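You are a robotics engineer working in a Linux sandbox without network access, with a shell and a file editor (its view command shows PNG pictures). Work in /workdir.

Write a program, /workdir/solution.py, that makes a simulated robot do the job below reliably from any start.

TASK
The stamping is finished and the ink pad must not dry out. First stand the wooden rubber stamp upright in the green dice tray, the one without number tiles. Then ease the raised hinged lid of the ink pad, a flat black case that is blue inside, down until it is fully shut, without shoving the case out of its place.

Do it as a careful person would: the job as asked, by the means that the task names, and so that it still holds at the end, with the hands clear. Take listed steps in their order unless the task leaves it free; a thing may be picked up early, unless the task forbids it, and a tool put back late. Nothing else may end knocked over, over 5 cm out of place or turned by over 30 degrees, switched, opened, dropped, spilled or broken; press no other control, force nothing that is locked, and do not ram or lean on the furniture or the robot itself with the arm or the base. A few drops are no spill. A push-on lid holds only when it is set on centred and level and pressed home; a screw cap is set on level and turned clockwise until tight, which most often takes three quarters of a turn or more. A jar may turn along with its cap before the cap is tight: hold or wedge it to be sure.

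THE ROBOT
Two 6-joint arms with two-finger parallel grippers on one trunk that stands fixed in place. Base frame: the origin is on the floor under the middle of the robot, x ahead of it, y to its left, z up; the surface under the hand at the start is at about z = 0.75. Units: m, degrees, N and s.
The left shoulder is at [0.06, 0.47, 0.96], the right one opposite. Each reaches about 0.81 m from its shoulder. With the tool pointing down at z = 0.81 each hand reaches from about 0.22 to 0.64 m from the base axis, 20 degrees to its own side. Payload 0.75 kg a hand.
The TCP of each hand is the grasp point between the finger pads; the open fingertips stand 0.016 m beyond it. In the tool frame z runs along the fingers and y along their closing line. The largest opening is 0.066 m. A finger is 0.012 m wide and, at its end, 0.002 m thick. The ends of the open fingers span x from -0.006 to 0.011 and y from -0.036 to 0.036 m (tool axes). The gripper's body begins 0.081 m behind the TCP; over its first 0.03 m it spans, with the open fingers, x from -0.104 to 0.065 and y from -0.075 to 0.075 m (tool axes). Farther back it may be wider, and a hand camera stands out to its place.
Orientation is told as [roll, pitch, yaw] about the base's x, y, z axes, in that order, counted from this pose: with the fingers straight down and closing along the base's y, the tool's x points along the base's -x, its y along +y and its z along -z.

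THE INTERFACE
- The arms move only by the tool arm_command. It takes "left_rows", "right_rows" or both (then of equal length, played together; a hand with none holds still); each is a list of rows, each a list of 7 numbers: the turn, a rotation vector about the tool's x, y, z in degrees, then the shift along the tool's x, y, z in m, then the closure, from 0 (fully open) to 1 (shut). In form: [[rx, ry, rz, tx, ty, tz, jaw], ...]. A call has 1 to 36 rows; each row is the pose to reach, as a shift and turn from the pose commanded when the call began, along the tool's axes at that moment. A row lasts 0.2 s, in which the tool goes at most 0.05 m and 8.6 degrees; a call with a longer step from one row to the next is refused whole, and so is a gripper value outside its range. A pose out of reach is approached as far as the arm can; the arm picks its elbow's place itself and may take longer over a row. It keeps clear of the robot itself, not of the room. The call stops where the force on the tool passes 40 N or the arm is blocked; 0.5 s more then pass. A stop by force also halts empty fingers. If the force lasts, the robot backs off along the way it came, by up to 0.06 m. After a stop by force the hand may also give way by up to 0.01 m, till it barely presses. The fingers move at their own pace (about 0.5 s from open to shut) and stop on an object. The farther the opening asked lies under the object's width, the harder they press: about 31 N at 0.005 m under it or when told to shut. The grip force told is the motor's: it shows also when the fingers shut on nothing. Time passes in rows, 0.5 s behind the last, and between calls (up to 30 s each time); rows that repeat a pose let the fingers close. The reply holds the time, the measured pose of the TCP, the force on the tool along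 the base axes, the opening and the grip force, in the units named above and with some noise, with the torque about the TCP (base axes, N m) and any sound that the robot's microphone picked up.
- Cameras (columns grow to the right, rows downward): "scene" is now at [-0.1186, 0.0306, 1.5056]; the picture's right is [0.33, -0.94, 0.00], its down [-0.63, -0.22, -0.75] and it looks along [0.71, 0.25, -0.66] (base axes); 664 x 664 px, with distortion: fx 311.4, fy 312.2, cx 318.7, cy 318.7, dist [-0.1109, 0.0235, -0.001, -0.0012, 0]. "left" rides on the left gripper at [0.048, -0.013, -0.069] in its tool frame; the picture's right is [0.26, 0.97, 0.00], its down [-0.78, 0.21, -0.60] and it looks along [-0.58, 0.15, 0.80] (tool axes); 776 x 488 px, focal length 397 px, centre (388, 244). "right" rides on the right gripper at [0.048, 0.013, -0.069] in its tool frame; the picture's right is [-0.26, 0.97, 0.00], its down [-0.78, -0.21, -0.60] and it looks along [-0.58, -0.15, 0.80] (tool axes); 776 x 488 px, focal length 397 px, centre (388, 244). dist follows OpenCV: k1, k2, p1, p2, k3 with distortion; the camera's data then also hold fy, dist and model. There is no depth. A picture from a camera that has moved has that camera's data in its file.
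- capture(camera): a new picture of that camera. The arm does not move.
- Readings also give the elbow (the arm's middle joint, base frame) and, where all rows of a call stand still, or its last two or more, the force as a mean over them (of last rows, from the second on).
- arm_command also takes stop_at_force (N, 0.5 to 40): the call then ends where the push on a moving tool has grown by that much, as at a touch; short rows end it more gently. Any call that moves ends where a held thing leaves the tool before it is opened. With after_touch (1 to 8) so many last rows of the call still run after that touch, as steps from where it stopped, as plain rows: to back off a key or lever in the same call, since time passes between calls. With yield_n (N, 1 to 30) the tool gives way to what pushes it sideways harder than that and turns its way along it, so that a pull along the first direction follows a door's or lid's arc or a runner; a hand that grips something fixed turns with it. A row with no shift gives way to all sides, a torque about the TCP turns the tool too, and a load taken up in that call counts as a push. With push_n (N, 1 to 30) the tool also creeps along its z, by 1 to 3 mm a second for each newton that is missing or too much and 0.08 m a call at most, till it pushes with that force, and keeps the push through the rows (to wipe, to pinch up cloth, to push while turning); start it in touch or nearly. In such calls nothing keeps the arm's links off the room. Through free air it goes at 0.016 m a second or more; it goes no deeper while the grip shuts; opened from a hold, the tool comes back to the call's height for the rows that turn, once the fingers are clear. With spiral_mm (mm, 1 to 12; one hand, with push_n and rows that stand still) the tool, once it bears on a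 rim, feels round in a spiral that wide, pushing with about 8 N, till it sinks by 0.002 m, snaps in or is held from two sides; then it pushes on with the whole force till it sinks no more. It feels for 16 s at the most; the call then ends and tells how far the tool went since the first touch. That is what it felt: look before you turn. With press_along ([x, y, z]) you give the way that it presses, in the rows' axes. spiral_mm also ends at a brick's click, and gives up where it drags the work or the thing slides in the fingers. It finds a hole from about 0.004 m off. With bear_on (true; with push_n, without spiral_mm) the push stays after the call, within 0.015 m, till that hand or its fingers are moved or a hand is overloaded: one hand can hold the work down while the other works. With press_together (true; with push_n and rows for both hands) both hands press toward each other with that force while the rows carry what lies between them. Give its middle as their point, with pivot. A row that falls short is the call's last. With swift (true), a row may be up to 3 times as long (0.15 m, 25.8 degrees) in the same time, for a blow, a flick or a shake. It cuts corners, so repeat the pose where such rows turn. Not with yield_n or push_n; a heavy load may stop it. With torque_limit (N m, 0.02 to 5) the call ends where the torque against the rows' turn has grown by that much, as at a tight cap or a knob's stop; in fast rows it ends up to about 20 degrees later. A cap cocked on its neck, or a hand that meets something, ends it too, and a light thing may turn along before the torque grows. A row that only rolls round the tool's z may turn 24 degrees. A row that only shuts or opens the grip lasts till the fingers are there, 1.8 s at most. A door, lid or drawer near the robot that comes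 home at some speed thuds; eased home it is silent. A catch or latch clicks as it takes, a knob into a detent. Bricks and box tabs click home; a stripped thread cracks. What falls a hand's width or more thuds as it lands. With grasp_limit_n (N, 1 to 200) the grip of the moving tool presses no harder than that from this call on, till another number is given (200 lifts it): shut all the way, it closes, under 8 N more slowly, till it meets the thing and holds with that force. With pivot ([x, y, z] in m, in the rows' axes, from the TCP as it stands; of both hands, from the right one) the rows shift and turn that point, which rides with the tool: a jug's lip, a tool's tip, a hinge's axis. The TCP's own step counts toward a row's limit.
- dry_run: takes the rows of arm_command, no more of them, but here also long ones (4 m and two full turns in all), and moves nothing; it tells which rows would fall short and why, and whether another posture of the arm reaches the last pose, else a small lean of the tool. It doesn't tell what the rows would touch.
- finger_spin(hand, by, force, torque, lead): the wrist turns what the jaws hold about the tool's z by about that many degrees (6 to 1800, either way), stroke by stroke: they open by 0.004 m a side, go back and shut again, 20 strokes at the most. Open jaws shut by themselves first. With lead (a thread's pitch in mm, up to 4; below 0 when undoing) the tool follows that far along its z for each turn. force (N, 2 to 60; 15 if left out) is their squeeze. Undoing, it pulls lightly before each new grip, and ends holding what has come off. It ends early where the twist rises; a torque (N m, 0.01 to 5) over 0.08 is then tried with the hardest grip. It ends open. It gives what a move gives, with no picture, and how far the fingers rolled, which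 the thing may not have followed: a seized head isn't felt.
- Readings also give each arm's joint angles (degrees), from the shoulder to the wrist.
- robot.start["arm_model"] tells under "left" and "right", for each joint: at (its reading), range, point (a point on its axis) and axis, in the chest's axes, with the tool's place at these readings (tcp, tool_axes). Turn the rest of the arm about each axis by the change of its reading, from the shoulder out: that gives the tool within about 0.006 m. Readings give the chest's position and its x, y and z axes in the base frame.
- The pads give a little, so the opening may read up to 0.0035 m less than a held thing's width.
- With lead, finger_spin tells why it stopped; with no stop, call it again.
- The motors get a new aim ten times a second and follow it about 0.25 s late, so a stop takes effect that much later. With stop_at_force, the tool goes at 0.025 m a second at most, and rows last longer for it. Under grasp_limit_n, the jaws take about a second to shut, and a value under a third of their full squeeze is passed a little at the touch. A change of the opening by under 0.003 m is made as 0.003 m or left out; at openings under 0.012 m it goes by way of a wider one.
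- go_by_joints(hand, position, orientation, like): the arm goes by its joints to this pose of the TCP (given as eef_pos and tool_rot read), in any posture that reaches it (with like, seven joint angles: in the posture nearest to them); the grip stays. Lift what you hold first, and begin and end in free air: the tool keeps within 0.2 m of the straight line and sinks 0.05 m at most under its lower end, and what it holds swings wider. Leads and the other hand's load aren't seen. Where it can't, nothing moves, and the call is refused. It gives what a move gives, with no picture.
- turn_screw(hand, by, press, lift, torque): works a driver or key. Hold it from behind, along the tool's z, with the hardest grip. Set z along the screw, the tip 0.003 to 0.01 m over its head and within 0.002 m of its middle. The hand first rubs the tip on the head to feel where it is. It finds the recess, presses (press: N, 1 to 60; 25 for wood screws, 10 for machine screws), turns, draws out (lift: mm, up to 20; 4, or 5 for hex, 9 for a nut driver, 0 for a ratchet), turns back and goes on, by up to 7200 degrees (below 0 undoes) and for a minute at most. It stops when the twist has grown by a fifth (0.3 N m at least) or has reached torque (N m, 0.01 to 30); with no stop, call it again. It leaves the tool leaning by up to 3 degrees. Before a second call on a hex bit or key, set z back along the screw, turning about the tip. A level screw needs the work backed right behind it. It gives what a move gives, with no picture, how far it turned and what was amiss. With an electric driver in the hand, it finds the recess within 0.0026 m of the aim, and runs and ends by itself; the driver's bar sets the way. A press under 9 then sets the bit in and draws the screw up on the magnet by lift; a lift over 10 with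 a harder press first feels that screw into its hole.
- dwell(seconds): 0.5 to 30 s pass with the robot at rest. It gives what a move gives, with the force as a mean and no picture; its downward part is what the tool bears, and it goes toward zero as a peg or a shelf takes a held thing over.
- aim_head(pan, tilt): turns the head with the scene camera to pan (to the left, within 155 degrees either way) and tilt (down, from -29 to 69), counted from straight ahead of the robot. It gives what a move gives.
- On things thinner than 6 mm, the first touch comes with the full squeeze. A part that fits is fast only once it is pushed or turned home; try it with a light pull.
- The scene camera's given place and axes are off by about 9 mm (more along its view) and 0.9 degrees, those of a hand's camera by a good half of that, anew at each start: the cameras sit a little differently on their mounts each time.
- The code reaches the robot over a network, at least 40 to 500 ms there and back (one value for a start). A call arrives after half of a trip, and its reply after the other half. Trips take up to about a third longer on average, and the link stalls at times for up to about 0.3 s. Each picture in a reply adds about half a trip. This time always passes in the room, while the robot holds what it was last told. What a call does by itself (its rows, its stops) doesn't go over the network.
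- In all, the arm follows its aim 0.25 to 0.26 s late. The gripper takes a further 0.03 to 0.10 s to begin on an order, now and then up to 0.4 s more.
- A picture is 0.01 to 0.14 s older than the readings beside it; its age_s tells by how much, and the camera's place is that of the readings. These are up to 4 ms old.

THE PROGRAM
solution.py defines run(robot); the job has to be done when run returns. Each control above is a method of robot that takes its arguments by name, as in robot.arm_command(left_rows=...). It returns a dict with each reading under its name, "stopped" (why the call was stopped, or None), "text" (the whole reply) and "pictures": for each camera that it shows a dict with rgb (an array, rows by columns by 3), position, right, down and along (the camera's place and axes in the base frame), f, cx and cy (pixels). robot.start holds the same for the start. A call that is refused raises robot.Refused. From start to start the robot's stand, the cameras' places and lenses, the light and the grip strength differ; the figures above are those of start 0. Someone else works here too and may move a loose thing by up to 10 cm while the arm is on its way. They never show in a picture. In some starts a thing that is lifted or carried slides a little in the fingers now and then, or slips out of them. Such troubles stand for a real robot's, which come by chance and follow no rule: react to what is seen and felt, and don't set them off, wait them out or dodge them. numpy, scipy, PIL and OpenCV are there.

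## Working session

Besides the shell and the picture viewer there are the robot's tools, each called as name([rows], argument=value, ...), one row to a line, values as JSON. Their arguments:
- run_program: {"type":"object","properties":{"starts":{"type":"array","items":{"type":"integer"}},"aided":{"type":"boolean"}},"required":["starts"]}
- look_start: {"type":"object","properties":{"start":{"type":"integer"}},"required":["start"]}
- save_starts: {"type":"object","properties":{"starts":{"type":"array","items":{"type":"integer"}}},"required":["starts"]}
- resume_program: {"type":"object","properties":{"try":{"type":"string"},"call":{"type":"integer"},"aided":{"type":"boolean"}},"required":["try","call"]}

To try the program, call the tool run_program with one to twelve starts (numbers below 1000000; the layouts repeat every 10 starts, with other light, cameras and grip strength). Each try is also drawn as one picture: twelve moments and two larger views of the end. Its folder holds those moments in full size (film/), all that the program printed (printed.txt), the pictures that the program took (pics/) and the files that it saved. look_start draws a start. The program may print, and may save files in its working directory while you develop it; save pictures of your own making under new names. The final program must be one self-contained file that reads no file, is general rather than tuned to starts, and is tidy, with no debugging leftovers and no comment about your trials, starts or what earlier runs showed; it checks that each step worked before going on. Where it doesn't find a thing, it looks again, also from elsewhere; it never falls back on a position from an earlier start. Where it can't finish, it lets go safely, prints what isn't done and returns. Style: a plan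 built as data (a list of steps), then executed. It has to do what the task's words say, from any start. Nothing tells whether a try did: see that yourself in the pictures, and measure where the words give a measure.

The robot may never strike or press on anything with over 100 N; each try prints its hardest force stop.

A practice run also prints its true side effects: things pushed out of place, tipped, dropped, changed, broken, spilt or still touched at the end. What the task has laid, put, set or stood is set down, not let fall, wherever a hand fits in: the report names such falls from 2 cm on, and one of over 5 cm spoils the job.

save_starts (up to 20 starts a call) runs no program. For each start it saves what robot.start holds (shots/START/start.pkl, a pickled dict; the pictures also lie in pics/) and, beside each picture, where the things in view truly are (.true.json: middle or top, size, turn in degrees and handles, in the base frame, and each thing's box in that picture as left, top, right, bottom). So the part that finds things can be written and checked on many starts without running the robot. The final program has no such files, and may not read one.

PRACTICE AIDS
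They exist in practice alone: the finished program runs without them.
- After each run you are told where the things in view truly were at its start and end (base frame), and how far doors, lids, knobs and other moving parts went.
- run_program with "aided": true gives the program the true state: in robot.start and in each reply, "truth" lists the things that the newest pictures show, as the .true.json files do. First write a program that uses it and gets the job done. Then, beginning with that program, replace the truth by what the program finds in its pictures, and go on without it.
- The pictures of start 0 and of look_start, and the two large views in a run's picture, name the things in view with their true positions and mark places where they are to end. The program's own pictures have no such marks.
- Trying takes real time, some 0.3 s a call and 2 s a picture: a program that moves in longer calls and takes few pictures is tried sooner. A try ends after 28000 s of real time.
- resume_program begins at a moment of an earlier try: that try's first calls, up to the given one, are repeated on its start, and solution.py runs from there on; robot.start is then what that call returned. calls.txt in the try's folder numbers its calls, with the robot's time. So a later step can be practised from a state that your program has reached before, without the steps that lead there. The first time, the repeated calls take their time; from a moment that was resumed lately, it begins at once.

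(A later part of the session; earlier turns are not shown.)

```bash
cd /workdir; cat src/4_arm.py
```

```text
# ---------------------------------------------------------------- the arm

FINGERS_DOWN = np.diag([-1.0, 1.0, -1.0])
SHOULDERS = {"left": np.array([0.06, 0.47, 0.96]), "right": np.array([0.06, -0.47, 0.96])}
WRIST = np.array([0, 0, -0.2])  # in the tool's axes
EASY_REACH, FULL_REACH = 0.575, 0.596  # from the shoulder to the wrist
ROW_TIME = 0.2
ROWS_A_CALL = 36
TURN_A_ROW = 5.0
PLAY = np.array([0.12, 1.0, 0, 0.3, 0, 0.2, 0])  # about how far each joint's command leads before friction yields
LEARNING = np.array([0.6, 1.0, 0, 0.6, 0.4, 0.5, 0.4])  # how much of a joint's newly seen lead is believed


def leaning(heading, lean, roll=0.0):
    """Tool axes with the fingers pointing down and leaning toward that heading."""
    return turn(heading * Z) @ turn(-lean * Y) @ turn(roll * Z) @ FINGERS_DOWN


class Arm:
    """One arm and its camera. Poses have the places that the arm reads and true attitudes."""

    def __init__(self, robot, side):
        self.robot, self.side = robot, side
        self.shoulder = SHOULDERS[side]
        self.reading = robot.start
        self.commanded = self.measured
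        self.leads = {1: PLAY, -1: -PLAY}  # by the way that a joint turns
        self.gap = WIDEST
        self.skew = np.eye(3)
        self.told_mount = self.measured.inverse @ camera_pose(robot.start["pictures"][side])
        self.mount = self.told_mount
        self.cast = 0.0
        self.heard = ""

    def note(self, reply):
        self.reading = reply
        self.heard += reply.get("heard") or ""

    def read(self, name):
        return self.reading[f"{self.side}_{name}"]

    @property
    def measured(self):
        axes = Rotation.from_euler("xyz", self.read("tool_rot"), degrees=True).as_matrix() @ FINGERS_DOWN
        return Pose(np.array(self.read("eef_pos"), float), axes)

    @property
    def pose(self):
        """Where the hand is."""
        return Pose(self.measured.place, self.skew @ self.measured.axes)

    @property
    def aim(self):
        """Where the hand was last told to go."""
        return Pose(self.commanded.place, self.skew @ self.commanded.axes)

    def as_read(self, pose):
        return Pose(pose.place, self.skew.T @ pose.axes)

    def heading_to(self, place):
        return bearing(place - self.shoulder)

    def easiest(self, poses):
        """The first pose that is well within reach, or else the nearest one."""
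        return min(poses, key=lambda pose: max(norm(pose.carry(WRIST) - self.shoulder), EASY_REACH))

    def pulled_in(self, pose):
        """That pose, shifted level toward the shoulder as far as is needed to reach it."""
        outward = pose.carry(WRIST) - self.shoulder
        excess = norm(outward[:2]) - np.sqrt(max(FULL_REACH ** 2 - outward[2] ** 2, 0))
        return pose.shifted(-max(excess, 0) * unit(outward * [1, 1, 0]))

    def jacobian(self):
        """The TCP's shift and turn for one degree of each joint."""
        model = self.robot.start["arm_model"][self.side]
        link = Pose(np.array(self.robot.start["chest position"]), np.array(self.robot.start["chest axes"]).T)
        columns = []
        for at, point, axis, angle in zip(model["at"], model["point"], model["axis"], self.read("joint angles")):
            along, swing = link.axes @ axis, turn((angle - at) * np.array(axis))
            columns.append([*np.radians(np.cross(along, self.measured.place - link.carry(point))), *along])
            link = link @ Pose(point - swing @ point, swing)
        return np.array(columns).T

    def send(self, poses):
        for first in range(0, len(poses), ROWS_A_CALL):
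            part = poses[first:first + ROWS_A_CALL]
            changes = [self.commanded.inverse @ pose for pose in part]
            rows = np.array([[*turn_vector(change.axes), *change.place, 1 - self.gap / WIDEST] for change in changes])
            order = {f"{self.side}_rows": rows.tolist()}
            if "fall short" in self.robot.dry_run(**order)["text"]:
                raise Trouble("the way is out of the arm's reach")
            self.note(self.robot.arm_command(**order))
            self.commanded = part[-1]
            if self.reading["stopped"]:
                self.commanded = self.measured
                raise Trouble(f"the arm stopped: {self.reading['stopped']}")

    def move(self, *waypoints, speed=0.1, hold=0):
        """A plain move, which may end a centimetre or two off."""
        way = self.commanded.way_through([self.as_read(pose) for pose in waypoints], speed * ROW_TIME, TURN_A_ROW)
        self.send([self.pulled_in(pose) for pose in way + way[-1:] * hold])

    def nudge(self, goal, speed):
        """A short, exact move: each joint is given the lead that it needs, and that lead is learnt."""
        start, goal, jacobian = self.measured, self.as_read(goal), self.jacobian()
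        to_joints = np.linalg.pinv(jacobian, rcond=1e-4)
        change, lead = to_joints @ start.twist_to(goal), to_joints @ start.twist_to(self.commanded)
        ways = np.where(PLAY > 0, np.sign(change) * (np.abs(change) > 0.04), 1)
        needed = np.select([ways == way for way in self.leads], list(self.leads.values()), lead)
        taut = self.commanded.way_through([start.twisted(jacobian @ needed)], 0.008, 1.0)
        onward = taut[-1].way_through([goal.twisted(jacobian @ needed)], speed * ROW_TIME, 1.5)
        self.send(taut + onward + onward[-1:] * 3)
        lead = to_joints @ self.measured.twist_to(self.commanded)
        self.leads = {way: known + (ways == way) * LEARNING * (lead - known) for way, known in self.leads.items()}

    def glide(self, *waypoints, speed, stride=0.01, within=None):
        """Follow straight lines closely, and go on correcting the end till it is within that distance."""
        for pose in self.pose.way_through(waypoints, stride, TURN_A_ROW):
            self.nudge(pose, speed)
        for _ in range(4):
            if within and norm(self.pose.place - waypoints[-1].place) > within:
                self.nudge(waypoints[-1], min(speed, 0.005))

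    def creep(self, place):
        """Lead the hand toward that place and wait while its soft joints catch up, slower and slower.

        The attitude's command is left alone, as any change of it may jerk the wrist.
        """
        self.move(replace(self.aim, place=place), speed=0.0004)
        for _ in range(8):
            before = self.pose.place
            self.note(self.robot.dwell(seconds=30))
            if norm(self.pose.place - before) < 0.00025:
                return

    def set_gap(self, gap):
        self.gap = min(gap, WIDEST)
        self.send([self.commanded] * 4)

    def picture(self):
        return self.robot.capture(camera=self.side)["pictures"][self.side]

    def look(self):
        picture = self.picture()
        return View(picture, camera_pose(picture) @ self.told_mount.inverse, self.mount, self.skew, self.cast,
                    finger_parts(self.read("gripper_width"), 0, 0.06))

    def viewpoint(self, target, distance, heading):
        """A pose from which the camera has the target in its clear view above the fingers."""
        outward = self.heading_to(target)
        sight = self.mount.carry(distance * unit(np.array([0, -0.24, 1])))
        attitudes = [leaning(outward, lean, heading - outward) for lean in (0, 10, 20, 30, 40)]
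        return self.easiest([Pose(target - axes @ sight, axes) for axes in attitudes])

    def calibrate(self, pictures):
        """Find how the camera really sits, and its tint, from the open fingers in these pictures."""
        view = View(pictures[0], ORIGIN, self.told_mount)
        on_fingers = view.mask(finger_parts(WIDEST, 0.012, 0.05, -0.003)) > 0
        cast = colour_cast(np.vstack([log_colours(picture["rgb"])[on_fingers] for picture in pictures]))
        view.likeness["grey"] = np.mean([View(picture, cast=cast).colour("grey") for picture in pictures], 0)
        depths = [ORIGIN.shifted(depth * Z) for depth in np.linspace(-0.014, 0.014, 15)]
        matches = [fit(view, fingertips, ORIGIN, place=0.005, attitude=0.3, start=start, reaches=(8, 5, 3))
                   for start in search(view, fingertips, depths, radius=0.012, step=0.001)]
        best = max(matches, key=lambda match: match.support)
        if best.support < 0.75:
            raise Trouble("the fingers do not stand out in the hand camera's pictures")
        self.mount, self.cast = best.pose.inverse @ self.told_mount, cast
```

```bash
cd /workdir; cat src/5_job.py; cat a47.py; cat exp/e22.py; ls runs | tail -20
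```

```text
# ---------------------------------------------------------------- the job

CLEAR_HEIGHT = TABLE + 0.16  # the TCP passes over the stamp, the lid and the tray at this height
KNOB_IN_HAND = np.array([0.003, 0, 0.002])
APPROACH = unit(np.array([-0.4, 0, 0.92]))  # in the tool's axes; keeps the stamp in the camera's view
GRIP_LEAN = 35.0
FINGERTIP = np.array([0.004, 0, 0.019])  # as far as a fingertip bears

SHUT = 10.0  # a lid that seems lower than this cannot stay up by itself
TAB_REACH = 0.0775
TAB_ANGLE = 3.5  # how far the tab's end stands above the lid's plane, seen from the hinge
PER_DEGREE = np.array([0, -0.0002, -0.0008])  # the finger's way, in the pad's axes, that lowers a nearly shut lid
OVERRUN = 1.9  # the finger is led so many degrees past the shut lid, so that it has almost stopped at the landing
LAST_STEP = np.array([0, 0.0003, -0.0014])


def best_of(matches, support, count):
    good = [match for match in matches if match.support >= support and match.count >= count]
    return max(good, key=lambda match: match.support * match.count, default=None)


class Job:
    """What is known of the things, and the steps that act on them."""

    def __init__(self, robot):
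        self.robot = robot
        self.arms = {side: Arm(robot, side) for side in SHOULDERS}
        self.arm = None
        self.tray = self.felt_place = self.pad = self.stamp = None
        self.held = None  # the stamp's pose in the tool's axes
        self.head_error = np.zeros(3)  # what the head camera's places lack
        self.finger_pictures = []

    def holds_stamp(self):
        return self.held is not None

    def lid_is_down(self):
        return self.pad.lid < SHUT

    # -------- looking round

    def spread_arms(self):
        for arm in self.arms.values():
            arm.move(Pose(np.array([0.30, np.sign(arm.shoulder[1]) * 0.40, TABLE + 0.33]), FINGERS_DOWN))

    def head_view(self):
        picture = self.robot.capture(camera="scene")["pictures"]["scene"]
        return View(picture, cast=colour_cast(log_colours(picture["rgb"])))

    def scan(self, finder, name):
        """Turn the head from place to place till the finder sees its thing."""
        for pan, tilt in ((0, 55), (20, 50), (-20, 50), (0, 40), (45, 45), (-45, 45)):
            self.robot.aim_head(pan=pan, tilt=tilt)
            found = finder(self.head_view())
            if found:
                return found
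        raise Trouble(f"the head camera does not show {name}")

    @staticmethod
    def tray_in(view):
        trays = patches(view, "green", TABLE + TRAY_HEIGHT, TRAY_FLOOR)
        return next((tray for tray in trays if is_plain_tray(view, tray)), None)

    @staticmethod
    def pad_in(view):
        guesses = [Pose(patch.place, patch.axes @ turn(flip * Z), 110.0) for flip in (0, 180)
                   for patch in patches(view, "blue", TABLE + PAD_HEIGHT, np.ptp(BLUE_FACE, axis=0)[:2])]
        best = best_of([fit(view, ink_pad, guess, (0.005, 0.005, 0), (0, 0, 4), lid=10, reaches=(4, 3, 3))
                        for guess in guesses], support=0.4, count=15)
        return best and best.pose

    def spot_pad(self):
        self.pad = self.scan(self.pad_in, "the open ink pad")
        self.arm = self.arms["right" if self.pad.axes[1, 1] > 0 else "left"]  # the side that the lid faces

    def beside_pad(self, distance):
        """A place over the table on the working arm's side of the ink pad."""
        return np.array([self.pad.place[0] - 0.06, self.pad.place[1] + np.sign(self.arm.shoulder[1]) * distance,
                         CLEAR_HEIGHT])

    def travel(self, goal):
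        """Go to a pose by a way that passes over everything near the pad and the tray."""
        arm = self.arm
        over = [pose.shifted(max(CLEAR_HEIGHT - pose.place[2], 0) * Z) for pose in (arm.aim, goal)]
        arm.move(over[0], speed=0.05)
        arm.move(over[1], hold=2)
        if goal.place[2] < CLEAR_HEIGHT:
            arm.move(goal, speed=0.04, hold=2)

    def calibrate(self):
        for _ in range(3):
            number = len(self.finger_pictures)
            self.travel(Pose(self.beside_pad(0.14 + 0.02 * (number % 3)), leaning(17 * (number % 5) - 25, 0)))
            self.finger_pictures.append(self.arm.picture())
        self.arm.calibrate(self.finger_pictures)

    def look_down_on(self, target, heading, distance=0.25):
        self.travel(self.arm.viewpoint(target, distance, heading))
        return self.arm.look()

    def locate_pad(self, view, radius, lids):
        """Fit the whole ink pad; as it lies level, this also tells the hand's true attitude."""
        guesses = [Pose(self.pad.place, turn(yaw * Z) @ self.pad.axes, lid) for yaw in (-6, 0, 6) for lid in lids]
        starts = search(view, ink_pad, guesses, radius, step=0.004, keep=4)
        best = best_of([fit(view, ink_pad, replace(start, axes=self.pad.axes), 0.02, (0, 0, 1.5), skew=4, lid=15,
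                            reaches=(14, 10, 6, 4, 3)) for start in starts], support=0.6, count=100)
        if best:
            self.pad, self.arm.skew = best.pose, best.skew
        return best

    def find_pad(self):
        for distance, radius, swing in ((0.20, 0.05, 0), (0.28, 0.14, 0), (0.28, 0.14, 30), (0.28, 0.14, -30)):
            heading = (bearing(self.pad.axes[:, 0]) + 90) % 180 - 90 + swing
            view = self.look_down_on(self.pad.carry([0, 0.02, 0.03]), heading, distance)
            if self.locate_pad(view, radius, (self.pad.lid, 0, 80, 110, 140)):
                return
        raise Trouble("the hand camera does not show the ink pad")

    def step_aside(self):
        self.travel(replace(self.arm.aim, place=self.beside_pad(0.08)))

    def measure_pad(self):
        """The pad is seen by both cameras, which ties the head's places to the hand's."""
        from_head = self.pad.place
        self.find_pad()
        self.step_aside()
        if norm(self.scan(self.pad_in, "the open ink pad").place - from_head) > 0.015:
            raise Trouble("the ink pad has been moved meanwhile")
        self.head_error = self.pad.place - from_head

    def look_at_felt(self):
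        """Where the felt's outline fits best as seen from the head; the hand may hide a part of it."""
        return search(self.head_view(), tray_felt, [self.tray], radius=0.12, step=0.004)[0].place

    def find_tray(self):
        self.step_aside()
        self.tray = self.scan(self.tray_in, "the plain green tray").shifted(self.head_error)
        self.felt_place = self.look_at_felt()

    def check_tray(self):
        if norm(self.look_at_felt() - self.felt_place) > 0.013:
            raise Trouble("the tray is no longer where it was seen")

    # -------- the stamp

    def locate_stamp(self, view, guesses, radius, step, attitude, support=0.7):
        starts = search(view, rubber_stamp, guesses, radius, step, keep=4)
        best = best_of([fit(view, rubber_stamp, start, 0.012, attitude) for start in starts], support, count=35)
        return best and best.pose

    def stamp_near(self, view, spot):
        standing = [Pose(np.array([*spot[:2], self.pad.place[2] + KNOB_HEIGHT]), turn(yaw * Z))
                    for yaw in range(0, 180, 15)]
        return self.locate_stamp(view, standing, 0.10, 0.004, (2, 2, 8))

    def find_stamp(self):
        likely = self.stamp.place if self.stamp else self.pad.place
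        around = [likely + shift for shift in (0.12 * X, -0.12 * X, 0.12 * Y, -0.12 * Y)]
        for spot in (likely, self.pad.place, self.tray.place, *around):
            spot = np.array([*spot[:2], TABLE + 0.03])
            stamp = self.stamp_near(self.look_down_on(spot, self.arm.heading_to(spot)), spot)
            if stamp:
                self.stamp = stamp
                return
        raise Trouble("the hand camera does not show the stamp")

    def grip_stamp(self):
        arm = self.arm
        axes = leaning(arm.heading_to(self.stamp.place), GRIP_LEAN)

        def short_of_knob(distance):
            return Pose(self.stamp.place - axes @ (KNOB_IN_HAND + distance * APPROACH), axes)

        def look_again(radius):
            guesses = [self.stamp.shifted(rise * radius * Z) for rise in (-0.3, 0, 0.3)]
            stamp = self.locate_stamp(arm.look(), guesses, radius, radius / 12, 3, support=0.55)
            if not stamp:
                raise Trouble("the stamp is no longer where it was seen")
            self.stamp = replace(self.stamp, place=stamp.place)

        self.travel(short_of_knob(0.08))
        look_again(0.03)
        arm.set_gap(0.054)
        arm.glide(short_of_knob(0.03), speed=0.02, stride=0.03)
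        look_again(0.012)
        arm.glide(short_of_knob(0), speed=0.012, stride=0.016)
        look_again(0.008)
        arm.glide(short_of_knob(0), speed=0.005, within=0.0015)
        self.held = arm.pose.inverse @ self.stamp
        arm.set_gap(0)
        self.check_grip()

    def check_grip(self):
        if not 0.018 < self.arm.read("gripper_width") < 0.036:
            raise Trouble("the stamp's knob is not between the fingers")

    def over_tray(self, height):
        """The hand's pose that has the stamp upright, that high over the tray and well clear of its rim."""
        arm = self.arm
        axes = leaning(arm.heading_to(self.tray.place), GRIP_LEAN)
        up = axes @ self.held.axes[:, 2]
        axes = turn(unit(np.cross(up, Z)) * angle_between(up, Z)) @ axes
        room = TRAY_FLOOR / 2 - 0.05
        toward_arm = np.clip(self.tray.local(arm.shoulder)[:2], -room, room)
        knobs = [self.tray.carry([*part * toward_arm, KNOB_HEIGHT]) for part in (-0.3, 0, 0.35, 0.7, 1)]
        return arm.easiest([Pose(knob - axes @ self.held.place, axes) for knob in knobs]).shifted(height * Z)

    def carry_stamp(self):
        arm = self.arm
        over_lid = self.over_tray(TAB_REACH + 0.03)
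        arm.move(arm.aim.shifted((over_lid.place[2] - arm.aim.place[2]) * Z), speed=0.04)
        self.check_grip()
        arm.move(over_lid, speed=0.06, hold=4)
        self.check_grip()
        self.check_tray()

    def feel_down(self, least, most):
        """Sink in small steps till the stamp stands, between these depths; then take most of the push off again.

        It stands when the hand stalls and bears clearly more than the joints' friction gave in free air.
        """
        arm = self.arm
        top, forces, friction = arm.pose.place[2], [], np.inf
        while top - arm.pose.place[2] < most and arm.pose.place[2] - arm.aim.place[2] < 0.04:
            before = arm.pose.place[2]
            arm.move(arm.aim.shifted(-0.004 * Z), speed=0.005, hold=2)
            height = arm.pose.place[2]
            forces.append(arm.read("mean force")[2])
            if before - height > 0.002:
                friction = max(forces)
            elif top - height > least and forces[-1] > friction + 2:
                arm.move(arm.aim.shifted((height - arm.aim.place[2] - 0.004) * Z), speed=0.01)
                return
        raise Trouble("the stamp does not come to stand at the height where it should")

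    def set_stamp_down(self):
        arm = self.arm
        arm.glide(self.over_tray(0.05), speed=0.03, stride=0.03)
        self.check_tray()
        arm.glide(self.over_tray(0.025), speed=0.02, stride=0.016)
        self.feel_down(0.01, 0.05)
        self.check_grip()
        self.let_go()

    def let_go(self):
        arm = self.arm
        self.stamp, self.held = arm.pose @ self.held, None
        arm.set_gap(0.054)
        arm.glide(arm.pose.shifted(0.025 * Z - 0.04 * arm.pose.axes[:, 2]), speed=0.025, stride=0.03)
        arm.set_gap(WIDEST)

    def check_stamp(self):
        self.find_stamp()
        inside = np.abs(self.tray.local(self.stamp.place)[:2]) < TRAY_FLOOR / 2 - 0.02
        if not inside.all() or angle_between(self.stamp.axes[:, 2], Z) > 10:
            raise Trouble("the stamp does not stand upright in the tray")

    # -------- the lid

    def at_lid(self, angle, depth, aside=0.0):
        """The hand's pose with its fingers sloping down toward the hinge, and closing across it.

        The tab's end, when at that angle, lies `depth` in from the fingertips and `aside` from
        the middle between them, toward the lower finger.
        """
        slope = np.interp(angle, (58, 115, 155), (62, 90, 115))
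        axes = self.pad.axes @ turn((90 - slope) * X) @ FINGERS_DOWN
        between_tips = self.pad.carry(HINGE - turn(-angle * X) @ (TAB_REACH * Y)) + axes @ [0, aside, depth]
        if self.pad.axes[0, 0] < 0:  # keep the camera on the robot's side
            axes = axes @ turn(180 * Z)
        attitudes = [axes @ turn(-lean * Y) for lean in range(0, 30, 3)]  # leaning along the hinge gives more reach
        return self.arm.easiest([Pose(between_tips - axes @ FINGERTIP, axes) for axes in attitudes])

    def astride(self, lid, depth):
        return self.at_lid(lid + TAB_ANGLE, depth)

    def track_pad(self, lid, slack=0.004):
        """Refit the ink pad from close by, where only a part of it shows."""
        view = self.arm.look()
        guesses = [replace(self.pad.shifted(rise * slack * Z), lid=lid + more)
                   for rise in (-1, 0, 1) for more in (-4, 0, 4)]
        starts = search(view, ink_pad, guesses, 3 * slack, slack / 2, keep=5)
        best = best_of([fit(view, ink_pad, replace(self.pad, lid=lid), slack, skew=0.3, lid=6, start=start,
                            reaches=(16, 10, 6, 4, 3)) for start in starts], support=0.6, count=100)
        if best:
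            self.pad, self.arm.skew = best.pose, best.skew
        return best

    def straddle_lid(self):
        arm = self.arm
        arm.move(self.astride(self.pad.lid, -0.037), speed=0.04)
        arm.set_gap(0.036)
        for depth in (-0.027, -0.007):
            arm.glide(self.astride(self.pad.lid, depth), speed=0.015, stride=0.02)
            if not self.track_pad(self.pad.lid):
                raise Trouble("the ink pad is no longer where it was seen")
        arm.glide(self.astride(self.pad.lid, 0.016), speed=0.008, within=0.002)
        arm.set_gap(0.028)

    def swing_lid(self, start, end, speed):
        lids = np.linspace(start, end, int(abs(end - start) / 6) + 2)[1:]
        self.arm.glide(*[self.astride(lid, np.interp(lid, (55, 100), (0.024, 0.016))) for lid in lids], speed=speed)

    def tip_lid(self):
        """The upper finger pushes the lid till its own weight lays it on the lower one."""
        arm = self.arm
        stops = np.linspace(self.pad.lid, 62, int(max(self.pad.lid - 62, 0) / 30) + 2)
        for start, end in zip(stops, stops[1:]):
            self.swing_lid(start, end, 0.007)
            if not self.track_pad(end + 7) or self.pad.lid > end + 18:
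                raise Trouble("the lid has not come along with the fingers")
        arm.set_gap(0.018)
        self.swing_lid(62, 40, 0.003)

    def lower_lid(self):
        """The lid rests on the lower finger and cannot be left, so where a look fails the last fit serves."""
        arm = self.arm
        arm.heard = ""
        for gap in (0.022, 0.026, 0.030, 0.034):  # so that the upper finger ends above the shut lid
            arm.set_gap(gap)
        aside = arm.read("gripper_width") / 2
        self.track_pad(26)
        arm.nudge(self.at_lid(22, 0.0135, aside), 0.003)
        self.track_pad(19, slack=0.001)
        arm.creep(self.at_lid(14, 0.0105, aside).place)
        sag = arm.pose.place - arm.aim.place
        self.track_pad(12, slack=0.001)
        arm.creep(self.at_lid(7, 0.007, aside).place - sag)  # between the case's front edge and the tab's end
        lid = np.clip(self.pad.lid, 2, 6) if self.track_pad(4, slack=0.001) else 4
        for step in ((lid + OVERRUN) * PER_DEGREE, LAST_STEP, LAST_STEP):
            arm.creep(arm.aim.place + self.pad.axes @ step)
        outward = -self.pad.axes[:, 1]
        arm.glide(arm.pose.shifted(0.008 * outward), speed=0.003)
        arm.glide(arm.pose.shifted(0.02 * outward + 0.03 * Z), speed=0.015, stride=0.02)
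        arm.set_gap(WIDEST)
        self.pad = replace(self.pad, lid=0.0)
        if "thud" in arm.heard:
            print("The lid came home with a thud.")

    def check_lid(self):
        self.find_pad()
        if not self.lid_is_down():
            raise Trouble("the lid is not shut")

    # -------- getting clear

    def withdraw(self):
        """Lift the hand clear, with the stamp if that is still in it."""
        arm = self.arm
        if not arm:
            return
        if self.holds_stamp() and arm.read("gripper_width") < 0.01:
            self.stamp, self.held = arm.pose @ self.held, None
        if not self.holds_stamp():
            arm.set_gap(max(arm.read("gripper_width"), 0.036))
        self.travel(arm.aim.shifted(max(CLEAR_HEIGHT + 0.03 - arm.aim.place[2], 0) * Z))
        if not self.holds_stamp():
            arm.set_gap(WIDEST)

    def give_up(self):
        """Stand the stamp down, if it is in the hand, and get clear."""
        if self.holds_stamp():
            self.travel(replace(self.arm.aim, place=self.beside_pad(0.12) - 0.06 * Z))
            self.feel_down(0.01, 0.08)
            self.let_go()
        self.withdraw()


exec(open('exp/off.py').read()); exec(open('src/4_arm.py').read())
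for d in sys.argv[1:]:
    L=load2(d); pad=None
    class R: start=L[0][4]
    arm=Arm(R,'right'); rows=[]; fits=[]; stage=0; lid=None; prev=None
    for i,(kind,step,name,kw,rep) in enumerate(L):
        if kind=='fit' and 'pad' in name and 'ease' in step: fits.append('%.1f/%.1f%s'%(kw['lid'],lid,'' if kw['ok'] else 'F')); rows=[]; stage=0; prev=None
        if kind=='fit' and 'pad' in name and kw['ok'] and (pad is None or 'shut' not in step): pad=Pose(kw['place'],kw['axes']); arm.skew=kw['skew']
        if kind=='call' and name in('arm_command','dwell') and 'ease' in step:
            arm.reading=rep
            t=pad.local(arm.pose.carry(np.array([.004,0,.019])-Y*arm.read('gripper_width')/2))-HINGE
            T={x['name']:x for x in rep.get('truth') or []}; lid=T['ink pad lid']['now']
            if name=='arm_command' and prev=='dwell': stage+=1
            prev=name; rows.append((rep['clock'],lid,-t[1]*1e3,t[2]*1e3,stage,bool(rep.get('heard')),T['ink pad']['centre'][1]*1e3,name=='arm_command'))
    a=np.array(rows); k=np.argmax(a[:,1]<.58); at=lambda x: np.interp(-x,-np.minimum.accumulate(a[:,1])+1e-6*np.arange(len(a)),a[:,0])
    tc=a[:k+1][a[:k+1,7]>0][-1,0]; y0=[x for x in L[0][4]['truth'] if x['name']=='ink pad'][0]['centre'][1]*1e3
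    print(d,'fit/true',' '.join(fits),'| u0 %.1f w0 %.1f | cross stage %d t %.0f speed %.3f u %.1f w %.1f | shove %d+%d+%d'%(a[0,2],a[0,3],a[k,4],at(.58)-tc,.6/(at(.28)-at(.88)),a[k,2],a[k,3],a[0,6]-y0,a[k,6]-a[0,6],a[-1,6]-a[k,6]),'THUD'*int(a[:,5].any()))

_getattr = Spy.__getattr__
def __getattr__(s, name):
    call = _getattr(s, name)
    if name != 'dwell': return call
    def dwell(seconds):
        t0 = NOW['clock']; heard = ''
        while True:
            rest = seconds + .5 - (NOW['clock'] - t0); lid = T('ink pad lid')['now']
            rep = call(seconds=max(.5, min(rest - .5, 4.5 if .05 < lid < 8 else 30))); heard += rep.get('heard') or ''
            if NOW['clock'] - t0 > seconds: return dict(rep, heard=heard)
    return dwell
Spy.__getattr__ = __getattr__
046_start100
046_start201
046_start202
046_start31
046_start65
046_start73
047_start100
047_start201
047_start202
047_start31
047_start65
047_start68
048_start100
049_start65
050_start100
050_start201
050_start202
050_start31
050_start65
050_start68
```

```bash
cd /workdir; python3 a47.py 050_start65 050_start201 050_start202 050_start31 050_start100 050_start68; tail -5 solution.py; cat a46.py
```

```text
050_start65 fit/true 23.1/23.7 18.0/18.9 10.3/11.6 3.5/5.7 | u0 74.5 w0 2.7 | cross stage 0 t 69 speed 0.030 u 75.5 w -1.4 | shove 2+0+0 
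050_start201 fit/true 21.0/21.9 17.1/17.7 11.7/13.5 2.6/5.2 | u0 72.6 w0 1.3 | cross stage 0 t 22 speed 0.057 u 74.5 w -1.4 | shove 1+0+1 
050_start202 fit/true 24.7/25.8 18.6/19.6 10.8/11.6 2.1/2.9 | u0 75.7 w0 3.7 | cross stage 0 t 32 speed 0.071 u 76.1 w 1.4 | shove 3+0+0 
050_start31 fit/true 21.1/22.5 20.0/21.6 11.0/13.7 1.0/5.4 | u0 73.7 w0 1.7 | cross stage 0 t 97 speed 0.011 u 75.4 w -1.6 | shove 3+0+1 
050_start100 fit/true 26.7/28.0 19.8/20.6 10.1/11.3 0.5/3.8 | u0 74.3 w0 2.0 | cross stage 0 t 97 speed 0.012 u 75.3 w -0.8 | shove 1+1+0 
050_start68 fit/true 26.1/26.4 18.8/19.6 10.3/11.6 2.5/4.1 | u0 76.8 w0 5.0 | cross stage 0 t 88 speed 0.010 u 78.0 w 2.2 | shove 1+1+0 
            rest = seconds + .5 - (NOW['clock'] - t0); lid = T('ink pad lid')['now']
            rep = call(seconds=max(.5, min(rest - .5, 4.5 if .05 < lid < 8 else 30))); heard += rep.get('heard') or ''
            if NOW['clock'] - t0 > seconds: return dict(rep, heard=heard)
    return dwell
Spy.__getattr__ = __getattr__
exec(open('exp/off.py').read()); exec(open('src/4_arm.py').read())
for d in sys.argv[1:]:
    L=load2(d); pad=None
    class R: start=L[0][4]
    arm=Arm(R,'right'); out=[]; txt=[]
    for i,(kind,step,name,kw,rep) in enumerate(L):
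        if kind=='fit' and 'pad' in name and kw['ok'] and (pad is None or 'shut' not in step):
            new=Pose(kw['place'],kw['axes'])
            if 'ease' in step: txt.append('FIT(%.1f|%+.1f,%+.1f)'%(kw['lid'],*((new.place-pad.place)[1:]*1e3)))
            pad=new; arm.skew=kw['skew']
        if kind=='call' and name in('arm_command','dwell') and 'ease' in step:
            arm.reading=rep
            t=pad.local(arm.pose.carry(np.array([.004,0,.019])-Y*arm.read('gripper_width')/2))-HINGE
            T={x['name']:x for x in rep.get('truth') or []}
            lid=T['ink pad lid']['now'] if T else 5; y=round(T['ink pad']['centre'][1]*1e3) if T else 0
            if lid<21 and (not out or out[-1][0]>.05):
                txt.append(('%s%.1f(%.1f,%.1f)%s%s'%('c' if name!='dwell' else '',lid,-t[1]*1e3,t[2]*1e3,'y%d'%y if not out or y!=out[-1][1] else '','*THUD*'*bool(rep.get('heard'))))); out.append((lid,y))
    print(d,' '.join(txt))
```

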